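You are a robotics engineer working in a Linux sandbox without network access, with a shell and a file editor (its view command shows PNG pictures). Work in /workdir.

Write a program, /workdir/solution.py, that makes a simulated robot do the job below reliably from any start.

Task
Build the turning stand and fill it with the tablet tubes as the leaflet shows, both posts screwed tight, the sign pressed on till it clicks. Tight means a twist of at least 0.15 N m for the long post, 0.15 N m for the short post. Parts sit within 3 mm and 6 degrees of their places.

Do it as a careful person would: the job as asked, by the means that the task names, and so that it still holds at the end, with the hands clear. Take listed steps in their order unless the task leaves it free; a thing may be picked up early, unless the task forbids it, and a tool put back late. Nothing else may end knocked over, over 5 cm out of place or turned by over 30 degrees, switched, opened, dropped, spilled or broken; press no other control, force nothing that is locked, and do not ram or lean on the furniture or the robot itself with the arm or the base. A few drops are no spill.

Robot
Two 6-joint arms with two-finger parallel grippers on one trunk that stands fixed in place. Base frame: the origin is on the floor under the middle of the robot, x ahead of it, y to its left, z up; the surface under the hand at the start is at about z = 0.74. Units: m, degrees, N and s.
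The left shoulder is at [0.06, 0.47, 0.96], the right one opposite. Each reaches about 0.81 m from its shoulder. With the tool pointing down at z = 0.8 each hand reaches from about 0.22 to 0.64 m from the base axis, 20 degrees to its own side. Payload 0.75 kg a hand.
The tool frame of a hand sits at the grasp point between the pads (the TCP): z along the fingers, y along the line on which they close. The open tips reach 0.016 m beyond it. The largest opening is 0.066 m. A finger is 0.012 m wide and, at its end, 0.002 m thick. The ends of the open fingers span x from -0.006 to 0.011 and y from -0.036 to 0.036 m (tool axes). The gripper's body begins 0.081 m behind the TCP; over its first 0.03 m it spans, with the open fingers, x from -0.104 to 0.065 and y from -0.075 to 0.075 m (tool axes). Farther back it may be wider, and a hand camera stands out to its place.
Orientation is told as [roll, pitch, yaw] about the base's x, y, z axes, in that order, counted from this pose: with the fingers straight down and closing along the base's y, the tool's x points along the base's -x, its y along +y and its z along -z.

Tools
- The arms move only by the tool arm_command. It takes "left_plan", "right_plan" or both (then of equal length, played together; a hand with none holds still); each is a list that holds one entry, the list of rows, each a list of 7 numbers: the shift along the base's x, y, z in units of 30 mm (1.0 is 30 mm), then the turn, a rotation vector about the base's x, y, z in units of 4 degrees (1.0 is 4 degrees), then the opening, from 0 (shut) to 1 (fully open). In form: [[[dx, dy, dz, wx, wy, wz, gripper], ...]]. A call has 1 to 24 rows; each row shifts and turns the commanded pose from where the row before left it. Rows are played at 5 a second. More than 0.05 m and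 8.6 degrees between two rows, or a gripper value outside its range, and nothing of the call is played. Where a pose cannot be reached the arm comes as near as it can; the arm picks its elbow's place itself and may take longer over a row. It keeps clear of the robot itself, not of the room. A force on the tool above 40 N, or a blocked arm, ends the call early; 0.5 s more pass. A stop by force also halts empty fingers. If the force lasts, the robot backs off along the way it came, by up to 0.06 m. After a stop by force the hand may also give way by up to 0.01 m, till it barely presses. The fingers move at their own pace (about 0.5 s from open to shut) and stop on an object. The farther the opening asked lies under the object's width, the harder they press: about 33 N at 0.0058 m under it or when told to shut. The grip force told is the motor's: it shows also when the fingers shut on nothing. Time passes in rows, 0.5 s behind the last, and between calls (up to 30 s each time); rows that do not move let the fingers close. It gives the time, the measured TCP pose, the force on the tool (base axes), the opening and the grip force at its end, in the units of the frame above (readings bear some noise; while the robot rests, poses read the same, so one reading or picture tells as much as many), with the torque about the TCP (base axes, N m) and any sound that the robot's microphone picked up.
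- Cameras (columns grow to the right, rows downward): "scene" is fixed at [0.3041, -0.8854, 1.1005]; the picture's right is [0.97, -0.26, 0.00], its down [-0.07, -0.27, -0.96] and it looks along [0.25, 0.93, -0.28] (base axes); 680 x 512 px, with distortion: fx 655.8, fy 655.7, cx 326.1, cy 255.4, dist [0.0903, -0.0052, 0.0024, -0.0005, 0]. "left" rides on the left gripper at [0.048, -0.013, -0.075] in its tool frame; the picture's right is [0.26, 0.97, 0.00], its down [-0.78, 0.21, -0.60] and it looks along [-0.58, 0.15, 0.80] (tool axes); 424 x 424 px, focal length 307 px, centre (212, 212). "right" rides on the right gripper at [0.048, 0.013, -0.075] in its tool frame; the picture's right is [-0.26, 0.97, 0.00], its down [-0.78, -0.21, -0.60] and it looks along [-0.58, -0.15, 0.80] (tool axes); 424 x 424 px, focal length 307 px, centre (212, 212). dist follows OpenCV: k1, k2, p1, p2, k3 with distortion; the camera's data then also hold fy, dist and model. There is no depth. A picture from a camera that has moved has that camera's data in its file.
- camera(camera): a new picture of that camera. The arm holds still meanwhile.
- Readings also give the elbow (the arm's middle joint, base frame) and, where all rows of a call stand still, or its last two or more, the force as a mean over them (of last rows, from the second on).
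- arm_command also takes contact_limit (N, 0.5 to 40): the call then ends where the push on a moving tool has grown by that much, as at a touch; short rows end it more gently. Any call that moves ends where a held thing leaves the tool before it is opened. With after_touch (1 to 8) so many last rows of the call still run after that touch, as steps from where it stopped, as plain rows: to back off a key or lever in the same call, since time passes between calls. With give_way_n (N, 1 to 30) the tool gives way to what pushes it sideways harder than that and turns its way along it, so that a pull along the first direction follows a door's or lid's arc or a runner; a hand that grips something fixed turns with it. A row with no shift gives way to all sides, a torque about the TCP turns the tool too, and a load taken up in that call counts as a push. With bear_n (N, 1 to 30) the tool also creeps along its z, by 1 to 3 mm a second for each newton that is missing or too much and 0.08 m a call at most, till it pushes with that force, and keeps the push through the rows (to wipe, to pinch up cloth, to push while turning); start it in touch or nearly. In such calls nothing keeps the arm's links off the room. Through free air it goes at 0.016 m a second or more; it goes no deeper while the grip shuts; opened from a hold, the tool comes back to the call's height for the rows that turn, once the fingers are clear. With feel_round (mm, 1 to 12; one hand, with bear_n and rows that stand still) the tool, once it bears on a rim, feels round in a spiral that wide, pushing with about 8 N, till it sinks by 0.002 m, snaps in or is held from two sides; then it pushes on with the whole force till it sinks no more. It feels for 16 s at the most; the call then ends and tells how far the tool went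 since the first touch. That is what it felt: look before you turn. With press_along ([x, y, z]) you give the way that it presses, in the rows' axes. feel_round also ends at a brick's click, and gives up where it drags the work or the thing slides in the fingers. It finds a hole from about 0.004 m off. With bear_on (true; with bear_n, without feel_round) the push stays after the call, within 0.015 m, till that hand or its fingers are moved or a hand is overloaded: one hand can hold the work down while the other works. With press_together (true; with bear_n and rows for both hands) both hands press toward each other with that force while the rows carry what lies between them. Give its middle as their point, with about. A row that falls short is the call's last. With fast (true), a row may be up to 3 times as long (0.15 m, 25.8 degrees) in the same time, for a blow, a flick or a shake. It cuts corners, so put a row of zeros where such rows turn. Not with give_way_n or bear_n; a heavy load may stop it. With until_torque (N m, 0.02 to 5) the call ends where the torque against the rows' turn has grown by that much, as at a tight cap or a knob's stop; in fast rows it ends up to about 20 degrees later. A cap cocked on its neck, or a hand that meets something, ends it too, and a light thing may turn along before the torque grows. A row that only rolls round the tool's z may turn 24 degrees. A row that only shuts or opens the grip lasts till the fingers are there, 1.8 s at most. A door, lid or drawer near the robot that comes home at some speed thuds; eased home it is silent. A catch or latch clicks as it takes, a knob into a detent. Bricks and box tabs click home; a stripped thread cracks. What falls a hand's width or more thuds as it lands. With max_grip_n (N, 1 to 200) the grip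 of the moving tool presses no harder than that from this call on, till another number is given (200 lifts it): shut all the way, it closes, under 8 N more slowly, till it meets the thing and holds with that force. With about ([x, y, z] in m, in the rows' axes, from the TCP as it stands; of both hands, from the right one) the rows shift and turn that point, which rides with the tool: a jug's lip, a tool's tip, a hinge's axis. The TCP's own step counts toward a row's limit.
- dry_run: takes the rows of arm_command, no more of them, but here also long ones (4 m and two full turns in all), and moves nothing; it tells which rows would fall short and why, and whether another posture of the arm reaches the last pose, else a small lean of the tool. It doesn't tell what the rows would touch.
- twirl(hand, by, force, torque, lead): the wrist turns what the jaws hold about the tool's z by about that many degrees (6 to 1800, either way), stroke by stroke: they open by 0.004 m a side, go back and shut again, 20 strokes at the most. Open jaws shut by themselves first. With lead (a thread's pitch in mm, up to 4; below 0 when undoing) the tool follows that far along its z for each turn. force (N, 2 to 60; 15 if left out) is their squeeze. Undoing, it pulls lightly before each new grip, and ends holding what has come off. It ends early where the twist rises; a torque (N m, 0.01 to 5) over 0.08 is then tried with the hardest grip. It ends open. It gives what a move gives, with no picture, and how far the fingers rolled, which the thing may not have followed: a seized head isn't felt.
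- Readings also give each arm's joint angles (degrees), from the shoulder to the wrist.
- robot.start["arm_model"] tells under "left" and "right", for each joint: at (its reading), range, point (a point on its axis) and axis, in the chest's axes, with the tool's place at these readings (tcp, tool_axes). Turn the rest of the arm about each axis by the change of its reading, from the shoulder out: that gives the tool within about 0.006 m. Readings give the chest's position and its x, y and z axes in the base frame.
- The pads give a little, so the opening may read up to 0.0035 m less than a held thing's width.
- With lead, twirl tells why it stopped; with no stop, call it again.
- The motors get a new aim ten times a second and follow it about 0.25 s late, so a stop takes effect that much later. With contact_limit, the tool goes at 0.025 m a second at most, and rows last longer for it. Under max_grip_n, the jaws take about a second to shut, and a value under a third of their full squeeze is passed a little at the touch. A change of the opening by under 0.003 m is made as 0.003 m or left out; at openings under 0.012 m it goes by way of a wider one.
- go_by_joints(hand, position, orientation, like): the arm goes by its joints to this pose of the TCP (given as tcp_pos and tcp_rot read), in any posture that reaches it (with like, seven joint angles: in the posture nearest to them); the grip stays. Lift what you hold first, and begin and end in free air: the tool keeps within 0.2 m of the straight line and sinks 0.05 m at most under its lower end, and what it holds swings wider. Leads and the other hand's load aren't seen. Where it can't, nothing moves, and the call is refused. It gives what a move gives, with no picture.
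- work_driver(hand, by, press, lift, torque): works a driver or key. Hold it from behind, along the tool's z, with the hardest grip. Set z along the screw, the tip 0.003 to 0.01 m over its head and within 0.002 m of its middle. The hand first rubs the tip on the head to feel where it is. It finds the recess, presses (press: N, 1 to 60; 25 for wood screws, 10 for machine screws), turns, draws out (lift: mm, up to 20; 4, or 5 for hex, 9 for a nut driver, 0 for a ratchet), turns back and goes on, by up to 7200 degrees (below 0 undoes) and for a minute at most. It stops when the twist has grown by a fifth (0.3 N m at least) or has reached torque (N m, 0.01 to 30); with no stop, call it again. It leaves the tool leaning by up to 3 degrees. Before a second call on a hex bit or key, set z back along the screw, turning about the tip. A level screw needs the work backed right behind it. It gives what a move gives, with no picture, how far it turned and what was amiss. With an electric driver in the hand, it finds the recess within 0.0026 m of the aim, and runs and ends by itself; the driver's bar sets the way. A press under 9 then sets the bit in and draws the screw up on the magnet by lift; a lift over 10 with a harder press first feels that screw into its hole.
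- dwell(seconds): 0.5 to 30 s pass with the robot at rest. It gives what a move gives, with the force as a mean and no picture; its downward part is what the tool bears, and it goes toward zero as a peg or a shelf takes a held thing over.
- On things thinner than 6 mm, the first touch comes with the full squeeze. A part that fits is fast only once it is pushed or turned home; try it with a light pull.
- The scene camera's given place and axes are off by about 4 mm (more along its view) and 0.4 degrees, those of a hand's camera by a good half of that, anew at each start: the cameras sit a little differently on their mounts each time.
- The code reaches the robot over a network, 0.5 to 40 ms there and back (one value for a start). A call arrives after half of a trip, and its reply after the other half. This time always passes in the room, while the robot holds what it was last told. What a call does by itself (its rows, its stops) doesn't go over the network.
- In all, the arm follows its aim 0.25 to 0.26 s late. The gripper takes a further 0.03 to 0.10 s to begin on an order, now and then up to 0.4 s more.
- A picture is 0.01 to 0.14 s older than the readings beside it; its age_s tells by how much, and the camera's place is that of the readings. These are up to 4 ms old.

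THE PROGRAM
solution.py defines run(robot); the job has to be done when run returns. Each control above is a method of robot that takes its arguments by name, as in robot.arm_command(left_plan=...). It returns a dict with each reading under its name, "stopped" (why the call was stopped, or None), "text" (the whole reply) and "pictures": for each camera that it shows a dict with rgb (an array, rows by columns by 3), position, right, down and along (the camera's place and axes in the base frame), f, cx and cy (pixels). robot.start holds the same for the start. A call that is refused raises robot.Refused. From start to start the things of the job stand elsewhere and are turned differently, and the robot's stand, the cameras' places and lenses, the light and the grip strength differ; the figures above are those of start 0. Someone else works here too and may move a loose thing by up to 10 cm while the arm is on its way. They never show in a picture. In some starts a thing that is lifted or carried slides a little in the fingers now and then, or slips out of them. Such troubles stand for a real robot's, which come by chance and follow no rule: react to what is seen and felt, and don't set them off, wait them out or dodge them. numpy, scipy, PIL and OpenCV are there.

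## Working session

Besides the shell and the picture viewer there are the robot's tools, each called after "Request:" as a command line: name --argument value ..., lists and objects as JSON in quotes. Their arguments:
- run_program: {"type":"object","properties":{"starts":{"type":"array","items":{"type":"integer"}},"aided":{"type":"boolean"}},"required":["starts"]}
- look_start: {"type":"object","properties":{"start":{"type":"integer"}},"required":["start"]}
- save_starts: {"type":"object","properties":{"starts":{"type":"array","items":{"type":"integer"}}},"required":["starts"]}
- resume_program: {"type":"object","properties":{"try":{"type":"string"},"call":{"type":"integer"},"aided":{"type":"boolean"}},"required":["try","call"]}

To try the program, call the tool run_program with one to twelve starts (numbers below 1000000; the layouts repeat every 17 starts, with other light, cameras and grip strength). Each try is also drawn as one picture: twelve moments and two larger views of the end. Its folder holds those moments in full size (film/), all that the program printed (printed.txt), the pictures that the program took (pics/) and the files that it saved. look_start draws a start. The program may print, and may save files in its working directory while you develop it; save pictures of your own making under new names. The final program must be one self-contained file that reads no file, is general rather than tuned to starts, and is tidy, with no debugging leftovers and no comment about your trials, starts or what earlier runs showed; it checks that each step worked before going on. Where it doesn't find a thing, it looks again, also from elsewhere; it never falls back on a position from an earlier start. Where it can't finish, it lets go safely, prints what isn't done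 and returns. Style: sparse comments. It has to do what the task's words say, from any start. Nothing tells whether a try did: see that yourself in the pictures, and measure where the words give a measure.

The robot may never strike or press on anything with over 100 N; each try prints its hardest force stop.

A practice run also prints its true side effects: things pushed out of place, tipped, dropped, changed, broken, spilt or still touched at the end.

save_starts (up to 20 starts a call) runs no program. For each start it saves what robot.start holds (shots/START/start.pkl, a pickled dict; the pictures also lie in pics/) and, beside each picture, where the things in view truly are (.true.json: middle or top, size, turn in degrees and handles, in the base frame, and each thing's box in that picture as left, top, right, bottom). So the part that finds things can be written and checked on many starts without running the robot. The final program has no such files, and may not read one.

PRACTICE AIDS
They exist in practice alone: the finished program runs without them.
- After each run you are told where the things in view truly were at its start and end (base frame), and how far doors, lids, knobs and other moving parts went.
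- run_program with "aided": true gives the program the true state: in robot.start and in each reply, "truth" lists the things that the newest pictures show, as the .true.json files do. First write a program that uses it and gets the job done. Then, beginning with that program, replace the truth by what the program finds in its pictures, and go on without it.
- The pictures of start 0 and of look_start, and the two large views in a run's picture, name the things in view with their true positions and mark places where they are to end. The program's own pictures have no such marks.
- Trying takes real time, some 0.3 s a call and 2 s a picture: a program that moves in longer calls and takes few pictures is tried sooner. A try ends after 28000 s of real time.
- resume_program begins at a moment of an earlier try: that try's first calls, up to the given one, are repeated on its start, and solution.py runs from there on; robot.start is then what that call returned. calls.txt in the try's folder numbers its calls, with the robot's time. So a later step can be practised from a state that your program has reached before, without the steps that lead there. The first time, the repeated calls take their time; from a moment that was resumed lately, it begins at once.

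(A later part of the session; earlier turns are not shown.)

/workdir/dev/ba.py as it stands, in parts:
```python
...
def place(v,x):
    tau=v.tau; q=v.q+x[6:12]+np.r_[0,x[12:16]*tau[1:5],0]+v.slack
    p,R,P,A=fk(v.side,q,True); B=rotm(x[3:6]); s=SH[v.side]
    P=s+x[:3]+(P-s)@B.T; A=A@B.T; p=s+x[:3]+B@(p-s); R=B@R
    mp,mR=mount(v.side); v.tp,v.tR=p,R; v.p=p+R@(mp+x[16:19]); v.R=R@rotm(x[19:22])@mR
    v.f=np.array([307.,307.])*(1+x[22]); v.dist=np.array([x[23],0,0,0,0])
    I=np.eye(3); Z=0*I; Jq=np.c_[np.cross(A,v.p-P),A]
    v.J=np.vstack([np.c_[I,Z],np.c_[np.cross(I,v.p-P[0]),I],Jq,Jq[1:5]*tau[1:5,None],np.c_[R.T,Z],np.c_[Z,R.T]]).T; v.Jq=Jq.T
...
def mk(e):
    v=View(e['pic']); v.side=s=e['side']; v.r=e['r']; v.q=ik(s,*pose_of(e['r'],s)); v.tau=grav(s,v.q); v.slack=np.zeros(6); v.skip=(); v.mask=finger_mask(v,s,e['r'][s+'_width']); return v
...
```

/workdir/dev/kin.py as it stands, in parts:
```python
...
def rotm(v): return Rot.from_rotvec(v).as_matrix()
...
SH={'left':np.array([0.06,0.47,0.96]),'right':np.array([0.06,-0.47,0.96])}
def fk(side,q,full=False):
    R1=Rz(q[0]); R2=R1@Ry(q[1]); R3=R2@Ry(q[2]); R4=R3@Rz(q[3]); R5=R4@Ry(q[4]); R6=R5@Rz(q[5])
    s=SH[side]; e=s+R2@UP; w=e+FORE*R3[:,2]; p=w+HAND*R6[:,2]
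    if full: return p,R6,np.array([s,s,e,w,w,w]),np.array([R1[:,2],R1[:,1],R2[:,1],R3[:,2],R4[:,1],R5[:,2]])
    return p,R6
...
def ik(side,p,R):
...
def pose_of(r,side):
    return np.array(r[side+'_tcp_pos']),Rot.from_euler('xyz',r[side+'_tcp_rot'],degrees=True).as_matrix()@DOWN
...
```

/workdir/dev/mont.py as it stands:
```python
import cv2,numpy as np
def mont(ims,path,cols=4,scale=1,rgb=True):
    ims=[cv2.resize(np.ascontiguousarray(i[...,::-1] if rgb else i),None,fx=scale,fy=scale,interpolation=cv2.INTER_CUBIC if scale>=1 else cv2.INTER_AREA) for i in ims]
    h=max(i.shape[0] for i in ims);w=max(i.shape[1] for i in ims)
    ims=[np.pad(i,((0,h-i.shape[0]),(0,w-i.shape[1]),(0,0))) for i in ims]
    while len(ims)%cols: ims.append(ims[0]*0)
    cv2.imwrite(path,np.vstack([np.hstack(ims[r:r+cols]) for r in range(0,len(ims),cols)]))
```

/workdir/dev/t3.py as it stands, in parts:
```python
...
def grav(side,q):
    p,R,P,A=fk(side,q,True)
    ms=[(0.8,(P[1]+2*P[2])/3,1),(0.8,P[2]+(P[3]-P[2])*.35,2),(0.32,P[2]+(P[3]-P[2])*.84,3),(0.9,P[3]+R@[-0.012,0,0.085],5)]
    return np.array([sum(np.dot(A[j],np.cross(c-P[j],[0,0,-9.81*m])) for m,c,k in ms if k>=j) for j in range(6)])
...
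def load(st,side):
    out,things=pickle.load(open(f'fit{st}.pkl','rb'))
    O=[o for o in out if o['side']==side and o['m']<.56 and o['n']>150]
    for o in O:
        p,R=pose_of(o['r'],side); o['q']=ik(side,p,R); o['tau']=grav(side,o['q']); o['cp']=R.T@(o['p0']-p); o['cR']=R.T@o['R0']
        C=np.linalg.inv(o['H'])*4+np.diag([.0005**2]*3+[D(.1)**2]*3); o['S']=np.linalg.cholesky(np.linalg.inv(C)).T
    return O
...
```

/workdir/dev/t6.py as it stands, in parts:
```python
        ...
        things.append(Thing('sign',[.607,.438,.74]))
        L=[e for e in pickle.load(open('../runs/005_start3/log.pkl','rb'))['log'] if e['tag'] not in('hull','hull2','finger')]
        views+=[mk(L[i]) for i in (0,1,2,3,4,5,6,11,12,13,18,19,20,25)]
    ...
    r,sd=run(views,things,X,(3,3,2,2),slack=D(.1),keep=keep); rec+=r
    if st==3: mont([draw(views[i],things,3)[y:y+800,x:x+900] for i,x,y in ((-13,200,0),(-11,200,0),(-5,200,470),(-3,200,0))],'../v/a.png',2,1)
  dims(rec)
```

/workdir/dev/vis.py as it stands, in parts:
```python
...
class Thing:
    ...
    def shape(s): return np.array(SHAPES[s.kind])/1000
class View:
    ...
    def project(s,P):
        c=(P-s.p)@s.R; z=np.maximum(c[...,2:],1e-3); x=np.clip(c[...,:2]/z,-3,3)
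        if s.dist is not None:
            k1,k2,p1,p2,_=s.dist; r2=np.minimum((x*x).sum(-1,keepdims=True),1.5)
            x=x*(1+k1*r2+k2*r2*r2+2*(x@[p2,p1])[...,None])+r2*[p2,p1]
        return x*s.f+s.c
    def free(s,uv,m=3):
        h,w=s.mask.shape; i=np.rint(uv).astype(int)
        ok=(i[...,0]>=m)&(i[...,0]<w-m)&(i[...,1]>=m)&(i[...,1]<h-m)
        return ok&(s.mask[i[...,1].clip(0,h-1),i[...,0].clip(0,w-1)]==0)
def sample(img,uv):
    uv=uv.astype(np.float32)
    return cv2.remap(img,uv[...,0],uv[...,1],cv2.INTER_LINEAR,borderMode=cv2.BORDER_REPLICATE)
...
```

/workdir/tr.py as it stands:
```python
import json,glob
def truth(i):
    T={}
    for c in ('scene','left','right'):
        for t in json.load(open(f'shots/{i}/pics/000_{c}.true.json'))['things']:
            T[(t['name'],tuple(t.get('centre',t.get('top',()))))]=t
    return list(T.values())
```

```bash
cd /workdir/dev; cat > t7.py <<'E'
from kin import *
from t3 import grav
import pickle
from scipy.optimize import least_squares
np.set_printoptions(precision=2,suppress=True,linewidth=220,floatmode='fixed',sign=' ')
for st in (3,9):
    log=pickle.load(open(f'../runs/006_start{st}/log.pkl','rb'))['log']
    for side in SH:
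        print(st,side)
        get=lambda k:[e for e in log if e['side']==side and e['tag'][0]=='edge' and e['tag'][2]==k]
        qq=lambda L:np.array([ik(side,*pose_of(e['r'],side)) for e in L])
        L=get(1); Q=qq(L); U=np.degrees([e['qc'] for e in L]-Q); S=np.array([e['tag'][1] for e in L]); T=np.array([grav(side,q) for q in Q])[::2]
        B=(U[::2]-U[1::2])/2*S[::2]; Qm=(Q[::2]+Q[1::2])/2
        print('  band',B.mean(0),'sd',B.std(0),'J2 fit',np.polyfit(T[:,1],B[:,1],1),'res',(B[:,1]-np.polyval(np.polyfit(T[:,1],B[:,1],1),T[:,1])).std().round(2))
        C=[fk(side,e['qc']) for e in L[::2]]
        def res(x): return (np.degrees(np.array([ik(side,p+x[:3]/1e3,R@rotm(np.radians(x[3:6]))) for p,R in C])-Qm)-T*np.r_[0,x[6:]]).ravel()
        s=least_squares(res,np.zeros(11)); print('  offs',s.x[:6],'sag',s.x[6:].round(3).tolist(),'res',s.fun.reshape(-1,6).std(0))
        print('  anchor',[e['r'][side+'_tcp_pos']+e['r'][side+'_tcp_rot'] for e in log if e['side']==side and e['tag']=='anchor'])
E
python3 t7.py
```

```text
3 left
  band [ 0.21  0.57  0.40  0.09  0.15  0.24] sd [ 0.11  0.18  0.14  0.17  0.14  0.18] J2 fit [ 0.07  0.16] res 0.11
  offs [ 0.20  0.07 -0.48 -0.01 -0.04 -0.06] sag [-0.133, -0.126, -1.21, -0.659, -3.258] res [ 0.11  0.13  0.18  0.11  0.20  0.16]
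  anchor [[0.3302, 0.4701, 1.0764, -0.2, 0.9, 0.0]]
3 right
  band [ 0.15  0.54  0.48  0.08  0.13  0.27] sd [ 0.12  0.18  0.18  0.15  0.13  0.23] J2 fit [ 0.06  0.15] res 0.12
  offs [-0.37  0.21 -0.55  0.02  0.07 -0.04] sag [-0.125, -0.124, -0.488, -0.359, -2.351] res [ 0.09  0.17  0.18  0.12  0.14  0.16]
  anchor [[0.3316, -0.4709, 1.0755, 0.2, 0.8, -0.2]]
9 left
  band [ 0.17  0.54  0.48  0.03  0.14  0.32] sd [ 0.15  0.23  0.22  0.15  0.17  0.24] J2 fit [ 0.08  0.05] res 0.17
  offs [-0.69  0.75 -0.79 -0.09 -0.01  0.08] sag [-0.179, -0.052, -0.708, -0.356, -4.382] res [ 0.21  0.31  0.30  0.21  0.15  0.32]
  anchor [[0.3314, 0.4675, 1.0747, -0.3, 1.3, 0.0]]
9 right
  band [ 0.17  0.60  0.42  0.06  0.12  0.33] sd [ 0.18  0.20  0.26  0.19  0.13  0.33] J2 fit [ 0.05  0.24] res 0.15
  offs [-0.03 -0.12  0.87 -0.09 -0.08  0.05] sag [-0.147, -0.137, -0.512, -0.175, -2.091] res [ 0.20  0.19  0.23  0.18  0.22  0.28]
  anchor [[0.3311, -0.4712, 1.0764, 0.2, 0.6, -0.1]]
```

```bash
cd /workdir/dev; cat > t8.py <<'E'
from ba import *
from mont import *
X=pickle.load(open('X1.pkl','rb'))[3]
d=pickle.load(open('../runs/005_start3/log.pkl','rb'))
H=[e for e in d['log'] if e['tag'] in('hull','hull2') and e['r']['left_width']>.06]
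g=np.mgrid[-.12:.08:.002,-.09:.09:.002,-.23:.03:.002].transpose(1,2,3,0); free=np.zeros(g.shape[:3])
for e in H:
    v=mk(e); place(v,X['right']); l=mk(dict(e,side='left')); place(l,X['left'])
    uv=v.project(l.tp+g.reshape(-1,3)@l.tR.T).reshape(g.shape[0],-1,2)
    free+=(sample((v.rgb.max(2)>55).astype(np.float32),uv)>.5).reshape(free.shape)
occ=free<=1
ims=[]
for ax,(a0,b0) in ((1,(-.12,-.23)),(0,(-.09,-.23))):
    m=np.clip(occ.sum(ax)*12+occ.any(ax)*50,0,255).T.astype(np.uint8); im=cv2.cvtColor(cv2.resize(m,None,fx=6,fy=6,interpolation=0),cv2.COLOR_GRAY2RGB)
    for k in range(-24,10,2):
        x=int((k/100-a0)*3000+3); y=int((k/100-b0)*3000+3)
        cv2.line(im,(x,0),(x,2000),(120,0,0)); cv2.line(im,(0,y),(2000,y),(120,0,0)); cv2.putText(im,str(k),(x,12),0,.4,(0,255,0)); cv2.putText(im,str(k),(0,y),0,.4,(0,255,0))
    ims.append(im)
m=(occ[:,:,60:86]*np.arange(26)).max(2).T*9; im=cv2.cvtColor(cv2.resize(m.astype(np.uint8),None,fx=6,fy=6,interpolation=0),cv2.COLOR_GRAY2RGB)
for k in range(-12,10,2):
    x=int((k/100+.12)*3000+3); y=int((k/100+.09)*3000+3)
    cv2.line(im,(x,0),(x,2000),(120,0,0)); cv2.line(im,(0,y),(2000,y),(120,0,0)); cv2.putText(im,str(k),(x,12),0,.4,(0,255,0)); cv2.putText(im,str(k),(0,y),0,.4,(0,255,0))
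mont(ims+[im],'../v/a.png',3)
E
python3 t8.py
```

```text
(no output)
```

View /workdir/v/a.png

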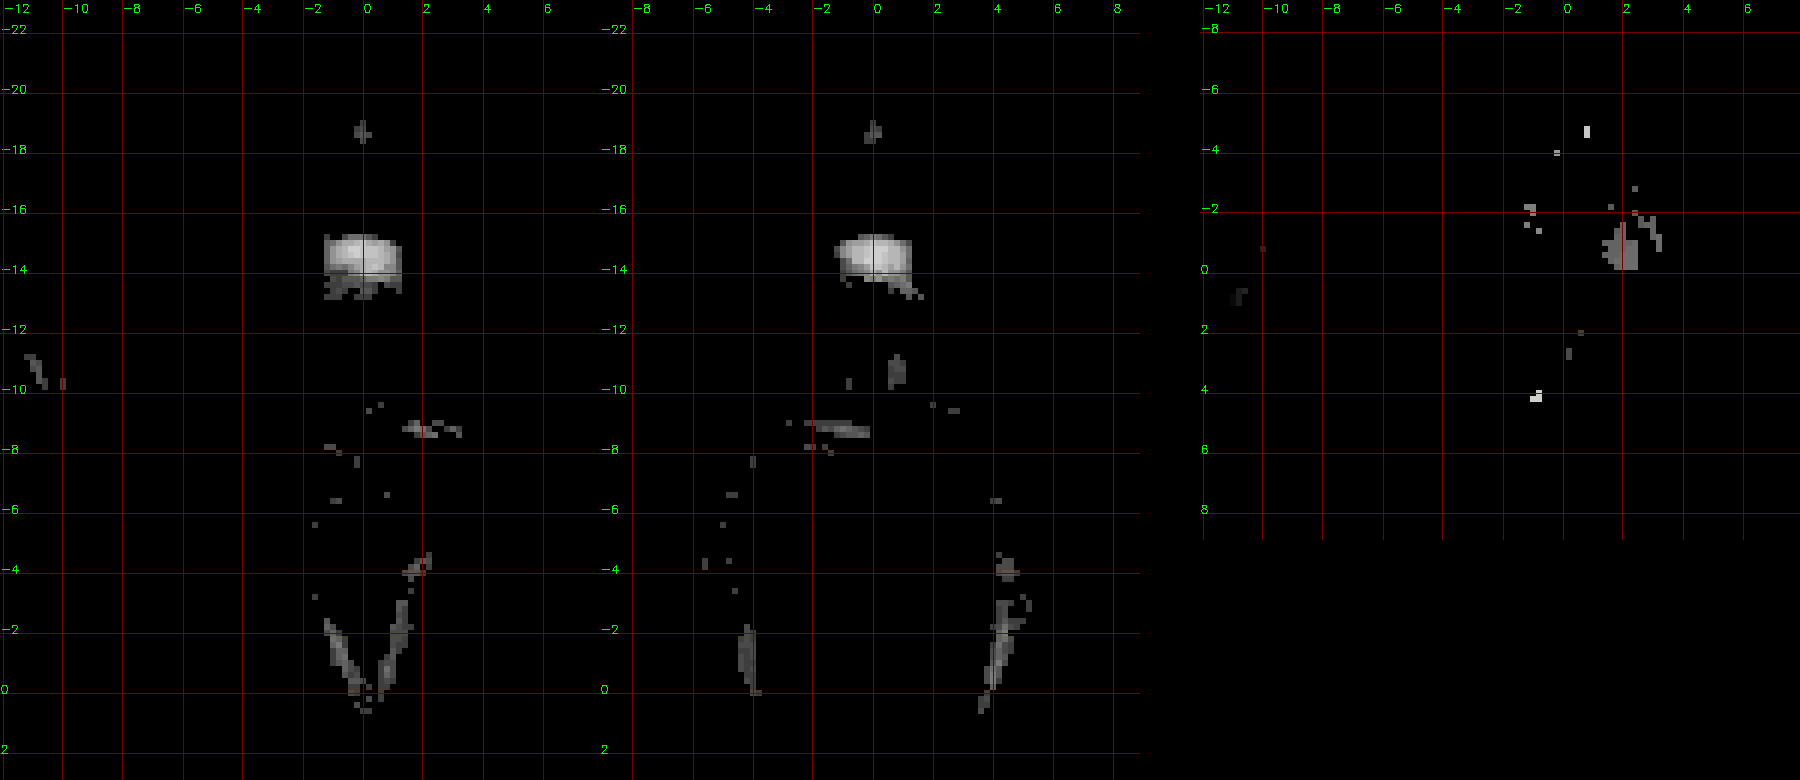

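```bash
cd /workdir; ls -la; ls dev runs shots | head -100; wc -l dev/*.py tr.py
```

```text
total 40
drwxr-xr-x  8 agent agent 4096 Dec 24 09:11 .
drwxr-xr-x 22 root  root  4096 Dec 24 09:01 ..
drwxr-xr-x  3 agent agent 4096 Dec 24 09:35 dev
drwxr-xr-x  2 agent agent 4096 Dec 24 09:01 pics
drwxr-xr-x 10 agent agent 4096 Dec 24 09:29 runs
drwxr-xr-x 19 agent agent 4096 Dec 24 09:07 shots
-rw-r--r--  1 agent agent 1447 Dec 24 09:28 solution.py
drwxr-xr-x  3 agent agent 4096 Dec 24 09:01 start0
-rw-r--r--  1 agent agent  256 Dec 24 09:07 tr.py
drwxr-xr-x  2 agent agent 4096 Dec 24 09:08 v
dev:
X0.pkl
X1.pkl
__pycache__
ba.py
fit0.pkl
fit3.pkl
fit9.pkl
kin.py
mont.py
t1.py
t2.py
t3.py
t4.py
t5.py
t6.py
t7.py
t8.py
vis.py

runs:
002_start6
003_start0
004_start0
004_start3
004_start9
005_start3
006_start3
006_start9

shots:
0
1
10
11
12
13
14
15
16
2
3
4
5
6
7
8
9
   80 dev/ba.py
   64 dev/kin.py
    7 dev/mont.py
   13 dev/t1.py
   50 dev/t2.py
   44 dev/t3.py
   27 dev/t4.py
   16 dev/t5.py
   31 dev/t6.py
   18 dev/t7.py
   23 dev/t8.py
  100 dev/vis.py
    7 tr.py
  480 total
```

```bash
cd /workdir; cat dev/kin.py; cat tr.py; cat dev/t3.py
```

```text
import numpy as np
from scipy.spatial.transform import Rotation as Rot
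DOWN = np.diag([-1.0, 1.0, -1.0])
def rotm(v): return Rot.from_rotvec(v).as_matrix()
def rotv(R): return Rot.from_matrix(R).as_rotvec()
def Rz(a): c,s=np.cos(a),np.sin(a); return np.array([[c,-s,0],[s,c,0],[0,0,1.]])
def Ry(a): c,s=np.cos(a),np.sin(a); return np.array([[c,0,s],[0,1,0],[-s,0,c]])
def Rx(a): c,s=np.cos(a),np.sin(a); return np.array([[1,0,0],[0,c,-s],[0,s,c]])
UP=np.array([0.05955,0,0.3]); FORE=0.3; HAND=0.1998
SH={'left':np.array([0.06,0.47,0.96]),'right':np.array([0.06,-0.47,0.96])}
def fk(side,q,full=False):
    R1=Rz(q[0]); R2=R1@Ry(q[1]); R3=R2@Ry(q[2]); R4=R3@Rz(q[3]); R5=R4@Ry(q[4]); R6=R5@Rz(q[5])
    s=SH[side]; e=s+R2@UP; w=e+FORE*R3[:,2]; p=w+HAND*R6[:,2]
    if full: return p,R6,np.array([s,s,e,w,w,w]),np.array([R1[:,2],R1[:,1],R2[:,1],R3[:,2],R4[:,1],R5[:,2]])
    return p,R6
def jac(side,q):
    p,R,P,A=fk(side,q,True)
    return np.vstack([np.cross(A,p-P).T,A.T])
def ik(side,p,R):
    w=p-HAND*R[:,2]-SH[side]
    q0=np.arctan2(w[1],w[0]); r=np.hypot(w[0],w[1]); d=np.linalg.norm(w); U=np.linalg.norm(UP); off=np.arctan2(UP[0],UP[2])
    c=(d*d-U*U-FORE*FORE)/(2*U*FORE)
    if abs(c)>1: return None
    b=np.arccos(c)
    q1=np.arctan2(r,w[2])-np.arctan2(FORE*np.sin(b),U+FORE*c)-off; q2=b+off
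    M=(Rz(q0)@Ry(q1+q2)).T@R
    return np.array([q0,q1,q2,np.arctan2(M[1,2],M[0,2]),np.arccos(np.clip(M[2,2],-1,1)),np.arctan2(M[2,1],-M[2,0])])
def pose_of(r,side):
    return np.array(r[side+'_tcp_pos']),Rot.from_euler('xyz',r[side+'_tcp_rot'],degrees=True).as_matrix()@DOWN
def q_of(r,side):
    q=np.radians(np.delete(r[side+'_joint angles'],2))
    return q*np.array([-1,1,1,-1,1,-1]) if side=='left' else q
def tool(side,p,tilt,roll=0,head=0):
    d=np.asarray(p)-SH[side]
    return Rz(np.arctan2(d[1],d[0])+np.radians(head))@Ry(np.pi-np.radians(tilt))@Rz(np.radians(roll))
class Simple:
    def __init__(s,robot,side):
        s.robot=robot; s.side=side; s.p,s.R=pose_of(robot.start,side); s.g=1; s.r=robot.start
    def go(s,p,R,g=None,step=0.045,hold=0,**k):
        if g is not None: s.g=g
        p=np.asarray(p,float)
        q0=ik(s.side,s.p,s.R); q1=ik(s.side,p,R)
        n=1
        while True:
            P=[fk(s.side,q0+(q1-q0)*i/n) for i in range(n+1)]
            rows=[[*((b[0]-a[0])/0.03),*(np.degrees(rotv(b[1]@a[1].T))/4),s.g] for a,b in zip(P,P[1:])]
            A=np.array(rows)
            if np.linalg.norm(A[:,:3],axis=1).max()*0.03<=step and np.linalg.norm(A[:,3:6],axis=1).max()*4<8.4: break
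            n+=1
        rows=A.tolist()+[[0,0,0,0,0,0,s.g]]*hold
        for i in range(0,len(rows),24):
            s.r=s.robot.arm_command(**{s.side+'_plan':[rows[i:i+24]]},**k)
            if s.r['stopped']: print('STOP',s.r['stopped'])
        s.p,s.R=p,R
        return s.r
def mount(side):
    sg=1 if side=='left' else -1
    R=Rot.from_matrix(np.array([[0.2568*sg,0.9665,0],[-0.775,0.206*sg,-0.5974],[-0.5773,0.1534*sg,0.802]]).T).as_matrix()
    return np.array([0.0476,-0.0126*sg,-0.0745]),R
def lookpose(side,eye,at,roll=0):
    eye=np.array(eye,float); z=np.array(at)-eye; z/=np.linalg.norm(z)
    x=np.cross([0,0,1.],z); x/=np.linalg.norm(x); C=np.array([x,np.cross(z,x),z]).T@Rz(np.radians(roll))
    mp,mR=mount(side); R=C@mR.T
    return eye-R@mp,R
import json,glob
def truth(i):
    T={}
    for c in ('scene','left','right'):
        for t in json.load(open(f'shots/{i}/pics/000_{c}.true.json'))['things']:
            T[(t['name'],tuple(t.get('centre',t.get('top',()))))]=t
    return list(T.values())
from vis import *
import pickle,sys
from scipy.optimize import least_squares
np.set_printoptions(precision=2,suppress=True,linewidth=200,floatmode='fixed',sign=' ')
def grav(side,q):
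    p,R,P,A=fk(side,q,True)
    ms=[(0.8,(P[1]+2*P[2])/3,1),(0.8,P[2]+(P[3]-P[2])*.35,2),(0.32,P[2]+(P[3]-P[2])*.84,3),(0.9,P[3]+R@[-0.012,0,0.085],5)]
    return np.array([sum(np.dot(A[j],np.cross(c-P[j],[0,0,-9.81*m])) for m,c,k in ms if k>=j) for j in range(6)])
D=np.radians
def model(name,x,o):
    side,q,tau=o['side'],o['q'],o['tau']
    mp,mR=x[:3]*1e-3,rotm(D(x[3:6]))
    x=x[6:]
    if name=='off': p,R=fk(side,q+D(x[:6]))
    if name=='offg': p,R=fk(side,q+D(x[:6])+D(np.r_[0,x[6:10],0])*tau)
    if name=='offgb': p,R=fk(side,q+D(x[:6])+D(np.r_[0,x[6:10],0])*tau+D(np.r_[0,0,0,x[10:13]])*np.tanh(tau/.05))
    if name=='gain': p,R=fk(side,q+D(x[:6])+D(x[6:12])*q)
    if name=='split': p=fk(side,q+D(x[:6]))[0]; R=fk(side,q+D(x[6:12]))[1]
    if name=='world':
        p,R=fk(side,q+D(x[:6])); R=rotm(D(x[6:9]))@R; p=p+x[9:12]*1e-3
    if name=='base':
        p,R=fk(side,q+D(x[:6])); B=rotm(D(x[6:9])); R=B@R; p=SH[side]+B@(p-SH[side])+x[9:12]*1e-3
    return p+R@(o['cp']+mp),R@mR@o['cR']
def res(x,name,O,raw=False):
    r=[]
    for o in O:
        p,R=model(name,x,o); e=np.r_[o['v'].p-p,rotv(o['v'].R@R.T)]
        r.append(e if raw else o['S']@e)
    return np.array(r) if raw else np.r_[np.concatenate(r),x*0.05]
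def load(st,side):
    out,things=pickle.load(open(f'fit{st}.pkl','rb'))
    O=[o for o in out if o['side']==side and o['m']<.56 and o['n']>150]
    for o in O:
        p,R=pose_of(o['r'],side); o['q']=ik(side,p,R); o['tau']=grav(side,o['q']); o['cp']=R.T@(o['p0']-p); o['cR']=R.T@o['R0']
        C=np.linalg.inv(o['H'])*4+np.diag([.0005**2]*3+[D(.1)**2]*3); o['S']=np.linalg.cholesky(np.linalg.inv(C)).T
    return O
if __name__=='__main__':
 for st in (0,3,9):
  for side in SH:
    O=load(st,side); print(st,side,len(O))
    for name,n in (('off',6),('offg',10),('offgb',13),('gain',12),('split',12),('world',12),('base',12)):
        s=least_squares(res,np.zeros(6+n),args=(name,O),loss='soft_l1',max_nfev=15)
        e=res(s.x,name,O,True)
        print('  %6s %5.0f'%(name,s.cost),'%.1f mm %.2f deg'%(np.median(np.linalg.norm(e[:,:3],axis=1))*1e3,np.degrees(np.median(np.linalg.norm(e[:,3:],axis=1)))),s.x)
```

```bash
cd /workdir; cat dev/vis.py; cat dev/ba.py; cat dev/t6.py; cat dev/mont.py
```

```text
import cv2, numpy as np
from kin import *
TABLE=0.74
def cups(r): return [(r*np.cos(a),r*np.sin(a)) for a in np.arange(5)*2*np.pi/5]
SHAPES={
 'tube':[(0,0,14.5,0,85,0)],
 'foot':[(0,0,70,0,15,0),(0,0,6,15,75,0)],
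 'bearing':[(0,0,18,0,10,6.5)],
 'turntable':[(0,0,66,0,3,0),(0,0,12,3,37,6.5)]+[(x,y,18,3,20,16) for x,y in cups(46)],
 'long':[(0,0,12.5,0,88,0),(0,0,6,88,137,0)],
 'short':[(0,0,12.5,0,78,0),(0,0,6,78,89,0)],
 'sign':[(0,0,25,0,38,0)],
}
class Thing:
    def __init__(s,kind,p,R=None,colour=None):
        s.kind=kind; s.p=np.array(p,float); s.R=np.eye(3) if R is None else R; s.colour=colour
    @property
    def shape(s): return np.array(SHAPES[s.kind])/1000
class View:
    def __init__(s,pic):
        s.rgb=pic['rgb']; s.f=np.array([pic['f'],pic.get('fy',pic['f'])]); s.c=np.array([pic['cx'],pic['cy']])-0.5; s.dist=pic.get('dist')
        s.p=np.array(pic['position']); s.R=Rot.from_matrix(np.array([pic['right'],pic['down'],pic['along']]).T).as_matrix()
        s.lab=cv2.cvtColor(cv2.GaussianBlur(s.rgb.astype(np.float32)/255,(0,0),0.7),cv2.COLOR_RGB2Lab)
        s.mask=np.zeros(s.rgb.shape[:2],np.uint8)
    def project(s,P):
        c=(P-s.p)@s.R; z=np.maximum(c[...,2:],1e-3); x=np.clip(c[...,:2]/z,-3,3)
        if s.dist is not None:
            k1,k2,p1,p2,_=s.dist; r2=np.minimum((x*x).sum(-1,keepdims=True),1.5)
            x=x*(1+k1*r2+k2*r2*r2+2*(x@[p2,p1])[...,None])+r2*[p2,p1]
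        return x*s.f+s.c
    def free(s,uv,m=3):
        h,w=s.mask.shape; i=np.rint(uv).astype(int)
        ok=(i[...,0]>=m)&(i[...,0]<w-m)&(i[...,1]>=m)&(i[...,1]<h-m)
        return ok&(s.mask[i[...,1].clip(0,h-1),i[...,0].clip(0,w-1)]==0)
def sample(img,uv):
    uv=uv.astype(np.float32)
    return cv2.remap(img,uv[...,0],uv[...,1],cv2.INTER_LINEAR,borderMode=cv2.BORDER_REPLICATE)
def hidden(eye,P,things,grow=0.0):
    out=np.zeros(len(P),bool)
    for t in things:
        o=(eye-t.p)@t.R; d=(P-eye)@t.R; L=np.linalg.norm(d,axis=1); d=d/L[:,None]
        a=d[:,0]**2+d[:,1]**2+1e-12; dz=np.where(abs(d[:,2])<1e-9,1e-9,d[:,2])
        for x,y,r,z0,z1,ri in t.shape:
            ox,oy=o[0]-x,o[1]-y; mid=-(ox*d[:,0]+oy*d[:,1])/a; m2=ox*ox+oy*oy-mid*mid*a
            half=np.sqrt(np.maximum((r+grow)**2-m2,0)/a)
            ta,tb=(z0-grow-o[2])/dz,(z1+grow-o[2])/dz
            lo=np.maximum(np.maximum(mid-half,np.minimum(ta,tb)),0); hi=np.minimum(np.minimum(mid+half,np.maximum(ta,tb)),L)
            hit=hi>lo
            if ri>0:
                h=np.sqrt(np.maximum((ri-grow)**2-m2,0)/a); hit&=~((lo>=mid-h)&(hi<=mid+h))
            out|=hit
    return out
def outline(t,v,others=(),step=4):
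    """points, tangents, outward dirs in the thing's frame; tag=(cyl, edge)"""
    eye=(v.p-t.p)@t.R; P=[];T=[];O=[];G=[]
    for k,(x,y,r,z0,z1,ri) in enumerate(t.shape):
        ds=step*np.linalg.norm(eye-[x,y,(z0+z1)/2])/v.f[0]
        for e,(rr,z) in enumerate(((r,z1),(r,z0),(ri,z1))):
            if rr==0 or (e==1 and z0>0): continue
            a=np.linspace(0,2*np.pi,int(np.clip(2*np.pi*rr/ds,12,120)),endpoint=False); c,s=np.cos(a),np.sin(a)
            P.append(np.c_[x+rr*c,y+rr*s,a*0+z]);T.append(np.c_[-s,c,a*0]);O.append(np.c_[c,s,a*0]);G+=[(k,e)]*len(a)
        d=np.hypot(eye[0]-x,eye[1]-y)
        if d>r*1.05:
            n=max(2,int((z1-z0)/ds*d/np.linalg.norm(eye-[x,y,z1]))); z=z0+(z1-z0)*(np.arange(n)+.5)/n
            for sg in (1,-1):
                a=np.arctan2(eye[1]-y,eye[0]-x)+sg*np.arccos(r/d); c,s=np.cos(a)+0*z,np.sin(a)+0*z
                P.append(np.c_[x+r*c,y+r*s,z]);T.append(np.c_[0*z,0*z,0*z+1]);O.append(np.c_[c,s,0*z]);G+=[(k,3)]*n
    P,T,O,G=np.vstack(P),np.vstack(T),np.vstack(O),np.array(G)
    W=t.p+P@t.R.T; uv=v.project(W)
    ok=v.free(uv)&((W-v.p)@v.R[:,2]>0.02)
    P,T,O,G,W,uv=P[ok],T[ok],O[ok],G[ok],W[ok],uv[ok]
    ok=~hidden(v.p,W,[t],-0.0002)&~hidden(v.p,W,[o for o in others if o is not t],0.002)
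    P,T,O,G,W,uv=P[ok],T[ok],O[ok],G[ok],W[ok],uv[ok]
    tn=v.project(W+1e-4*T@t.R.T)-uv; n=np.c_[-tn[:,1],tn[:,0]]; n/=np.linalg.norm(n,axis=1,keepdims=True)+1e-12
    n*=np.sign(((v.project(W+1e-4*O@t.R.T)-uv)*n).sum(1))[:,None]
    return P,uv,n,G,O
def response(v,uv,n,L):
    s=np.arange(-L-1,L+1.01,0.5); tn=np.c_[-n[:,1],n[:,0]]
    pr=sum(sample(v.lab,uv[:,None]+s[None,:,None]*n[:,None]+k*tn[:,None]) for k in(-1.2,0,1.2))/3
    g=pr[:,4:]-pr[:,:-4]
    return s[2:-2],np.linalg.norm(g,axis=2)
def edges(v,uv,n,L):
    s,g=response(v,uv,n,L+1)
    pk=(g[:,1:-1]>=g[:,:-2])&(g[:,1:-1]>g[:,2:])
    sc=pk*np.sqrt(g[:,1:-1])*np.exp(-0.5*(s[1:-1]/L)**2)
    i=sc.argmax(1)+1; k=np.arange(len(i)); a,b,c=g[k,i-1],g[k,i],g[k,i+1]
    off=s[i]+0.25*(a-c)/np.minimum(a-2*b+c,-1e-6)
    return off,(sc.max(1)>0)&(b>2.5),b
def from_truth(T):
    out=[]
    for t in T:
        n=t['name']; k=[k for k in SHAPES if k in n][0] if 'turntable' not in n else 'turntable'
        out.append(Thing(k,[*t['centre'][:2],t['foot_top_z'][0]],Rz(np.radians(t['yaw'])),'orange' if 'orange' in n else 'blue' if 'blue' in n else None))
    return out
def draw(v,things,scale=1):
    im=cv2.resize(v.rgb,None,fx=scale,fy=scale,interpolation=cv2.INTER_CUBIC)
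    for t in things:
        for u in outline(t,v,things,step=3)[1]:
            cv2.circle(im,tuple(np.rint((u+.5)*scale-.5).astype(int)),0 if scale<3 else 1,(0,255,0),-1)
    return im
from vis import *
import vis,pickle
from t3 import grav
D=np.radians
SIG=np.r_[[.006]*3,D([.4]*3),D([.6,.6,.6,4,4,4]),D([.1,.1,.5,.5]),[.003]*3,D([.4]*3),.01,.02]
NAMES='base(mm) 0:3 rot 3:6 off 6:12 comp 12:16 mount 16:19 mrot 19:22 f k'
def finger_mask(v,side,w):
    mp,mR=mount(side); m=np.zeros((424,424),np.uint8)
    for s in (1,-1):
        P=np.array([(x,s*(w/2+y),z) for z,x0,x1,t in ((.016,-.003,.008,.002),(-.05,-.028,.031,.024),(-.062,-.028,.031,.026)) for x in(x0,x1) for y in (0,t)])
        c=(P-mp)@mR; uv=c[:,:2]/np.maximum(c[:,2:],.002)*307+211.5
        cv2.fillConvexPoly(m,cv2.convexHull(uv.astype(np.int32)),1)
    return cv2.dilate(m,np.ones((15,15)))
def place(v,x):
    tau=v.tau; q=v.q+x[6:12]+np.r_[0,x[12:16]*tau[1:5],0]+v.slack
    p,R,P,A=fk(v.side,q,True); B=rotm(x[3:6]); s=SH[v.side]
    P=s+x[:3]+(P-s)@B.T; A=A@B.T; p=s+x[:3]+B@(p-s); R=B@R
    mp,mR=mount(v.side); v.tp,v.tR=p,R; v.p=p+R@(mp+x[16:19]); v.R=R@rotm(x[19:22])@mR
    v.f=np.array([307.,307.])*(1+x[22]); v.dist=np.array([x[23],0,0,0,0])
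    I=np.eye(3); Z=0*I; Jq=np.c_[np.cross(A,v.p-P),A]
    v.J=np.vstack([np.c_[I,Z],np.c_[np.cross(I,v.p-P[0]),I],Jq,Jq[1:5]*tau[1:5,None],np.c_[R.T,Z],np.c_[Z,R.T]]).T; v.Jq=Jq.T
def run(views,things,X,Ls=(3,2,2,1.5),slack=D(.15),sig=SIG,keep=None):
    sides=list(SH); n=48+3*len(things); p0=[t.p0 for t in things]
    for L in Ls:
        H=np.zeros((n+6*len(views),)*2); b=np.zeros(len(H)); rec=[]
        for vi,v in enumerate(views):
            place(v,X[v.side]); v.res=[]
            for ti,t in enumerate(things):
                if ti in v.skip: continue
                P,uv,nn,G,O=outline(t,v,things)
                if len(P)<8: continue
                off,ok,mag=edges(v,uv,nn,L)
                if keep: ok&=keep(t,G)
                if ok.sum()<8: continue
                W=(t.p+P@t.R.T)[ok]; uv,nn,r=uv[ok],nn[ok],-off[ok]
                g=np.stack([((v.project(W+1e-6*e)-uv)*nn).sum(1) for e in np.eye(3)],1)/1e-6
                C=np.c_[-g,-np.cross(W-v.p,g)]; rad=((uv-v.c)*nn).sum(1)
                J=np.c_[C@v.J,rad,rad*(((uv-v.c)/307)**2).sum(1),g[:,:2],np.cross(W-t.p,g)[:,2]*(t.kind=='turntable')*(G[ok,0]>1),C@v.Jq]
                idx=np.r_[24*sides.index(v.side)+np.arange(24),48+3*ti+np.arange(3),n+6*vi+np.arange(6)]
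                w=1/(1+(r/(L/4))**2)/0.7**2
                H[np.ix_(idx,idx)]+=J.T@(J*w[:,None]); b[idx]+=J.T@(w*r); v.res+=list(r)
                rec.append((t.kind,G[ok],r,(g*(O[ok]@t.R.T)).sum(1),g[:,2],g@t.R,P[ok]))
        pr=np.r_[sig,sig,[.0004,.0004,.1]*len(things),np.tile(np.ones(6)*slack,len(views))]
        cur=np.r_[X['left'],X['right'],np.concatenate([[*(t.p-t.p0)[:2],0] for t in things]),np.concatenate([v.slack for v in views])]
        H+=np.diag(1/pr**2); b+=cur/pr**2; d=-np.linalg.solve(H,b)
        for i,s in enumerate(sides): X[s]=X[s]+d[24*i:24*i+24]
        for i,t in enumerate(things): t.p[:2]+=d[48+3*i:50+3*i]; t.R=Rz(d[50+3*i])@t.R
        for i,v in enumerate(views): v.slack=v.slack+d[n+6*i:n+6*i+6]; place(v,X[v.side])
    return rec,np.sqrt(np.diag(np.linalg.inv(H)))
def show(x): return 'base %s rot %s off %s comp %s mnt %s %s f%% %s'%(x[:3]*1e3,np.degrees(x[3:6]),np.degrees(x[6:12]),np.degrees(x[12:16]),x[16:19]*1e3,np.degrees(x[19:22]),x[22:]*100)
def mk(e):
    v=View(e['pic']); v.side=s=e['side']; v.r=e['r']; v.q=ik(s,*pose_of(e['r'],s)); v.tau=grav(s,v.q); v.slack=np.zeros(6); v.skip=(); v.mask=finger_mask(v,s,e['r'][s+'_width']); return v
def init(st):
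    import t3
    from scipy.optimize import least_squares
    X={}
    for side in SH:
        O=t3.load(st,side)
        class V: pass
        def res(y):
            x=np.r_[y*SIG[:22],0,0]; r=[y]
            for o in O:
                v=V(); v.side=side; v.q=o['q']; v.tau=o['tau']; v.slack=0; place(v,x)
                r.append(o['S']@np.r_[o['v'].p-v.p,rotv(o['v'].R@v.R.T)])
            return np.concatenate(r)
        X[side]=np.r_[least_squares(res,np.zeros(22),loss='soft_l1',max_nfev=10).x*SIG[:22],0,0]
    return X
def dims(rec,apply=True):
    for kind,sh in SHAPES.items():
        R=[r for r in rec if r[0]==kind]
        if not R: continue
        G,r,go,gz,g,P=[np.concatenate([a[i] for a in R]) for i in range(1,7)]
        for k in range(min(len(sh),3)):
            m=(G[:,0]==k) if (k<2 or kind!='turntable') else G[:,0]>=2
            e=G[m,1]; cen=np.array(sh)[G[m,0],:2]; cen=cen/np.maximum(np.linalg.norm(cen,axis=1,keepdims=True),1e-9)
            A=np.c_[go[m]*(e==0),gz[m]*((e==0)|(e==2)),go[m]*(e==3),go[m]*(e==1),gz[m]*(e==1),go[m]*(e==2),(g[m,:2]*cen).sum(1)]/1000; y=-r[m]; w=np.ones(len(y))
            for it in range(8):
                c=np.linalg.solve(A.T@(A*w[:,None])+np.eye(7)*.5,A.T@(w*y)); w=1/(1+((y-A@c)/.3)**2)
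            s=sh[k]
            print('%10s %d n%6d med %.2f | top r %.2f z %.2f | side r %.2f | bottom r %.2f z %.2f | inner %.2f | ring %.2f'%(kind,k,len(y),np.median(abs(y-A@c)),s[2]+c[0],s[4]+c[1],s[2]+c[2],s[2]+c[3],s[3]+c[4],s[5]+c[5],np.hypot(*s[:2])+c[6]))
from ba import *
from mont import *
import os
np.set_printoptions(precision=2,suppress=True,linewidth=220,floatmode='fixed',sign='-')
SHAPES.update({'tube':[(0,0,14.4,0,85,0)],'foot':[(0,0,70,0,14,0),(0,0,5.9,14,64,0),(0,0,4,64,76,0)],'long':[(0,0,12.5,0,90,0),(0,0,5.9,90,126,0),(0,0,4,126,138,0)],'sign':[(0,0,26,0,44,0)],'short':[(0,0,12.5,0,76,0),(0,0,6,76,89,0)],'bearing':[(0,0,18,0,10,6.2)],
 'turntable':[(0,0,66.2,0,3,0),(0,0,13,3,37,6.2)]+[(x,y,18,3,18,15.5) for x,y in cups(44)]})
def keep(t,G): return ~((G[:,1]==1)&(t.kind in('tube','turntable','foot')))
if __name__=='__main__':
  X0=pickle.load(open('X1.pkl','rb')); rec=[]; out={}
  for st in (3,):
    d=pickle.load(open(f'../runs/004_start{st}/log.pkl','rb')); things=from_truth(d['truth'])
    views=[mk(e) for e in d['log'] if e['cam']!='scene']
    if st==3:
        things.append(Thing('sign',[.607,.438,.74]))
        L=[e for e in pickle.load(open('../runs/005_start3/log.pkl','rb'))['log'] if e['tag'] not in('hull','hull2','finger')]
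        views+=[mk(L[i]) for i in (0,1,2,3,4,5,6,11,12,13,18,19,20,25)]
    for t in things: t.p0=t.p.copy()
    X=X0[st]; run(views,things,X,(3,3,2),slack=D(.1),keep=lambda t,G:keep(t,G)&((t.kind!='turntable')|(G[:,0]<2)))
    for t in things:
        if t.kind=='turntable':
            sc=[]; R0=t.R
            for a in range(0,72,3):
                t.R=Rz(D(a))@R0; s=0
                for v in views[:36:4]:
                    P,uv,n,G,O=outline(t,v)
                    if len(P): s+=response(v,uv,n,1)[1].max(1)[G[:,0]>1].sum()
                sc.append(s)
            print(np.argmax(sc)*3); t.R=Rz(D(np.argmax(sc)*3))@R0
    r,sd=run(views,things,X,(3,3,2,2),slack=D(.1),keep=keep); rec+=r
    if st==3: mont([draw(views[i],things,3)[y:y+800,x:x+900] for i,x,y in ((-13,200,0),(-11,200,0),(-5,200,470),(-3,200,0))],'../v/a.png',2,1)
  dims(rec)
import cv2,numpy as np
def mont(ims,path,cols=4,scale=1,rgb=True):
    ims=[cv2.resize(np.ascontiguousarray(i[...,::-1] if rgb else i),None,fx=scale,fy=scale,interpolation=cv2.INTER_CUBIC if scale>=1 else cv2.INTER_AREA) for i in ims]
    h=max(i.shape[0] for i in ims);w=max(i.shape[1] for i in ims)
    ims=[np.pad(i,((0,h-i.shape[0]),(0,w-i.shape[1]),(0,0))) for i in ims]
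    while len(ims)%cols: ims.append(ims[0]*0)
    cv2.imwrite(path,np.vstack([np.hstack(ims[r:r+cols]) for r in range(0,len(ims),cols)]))
```

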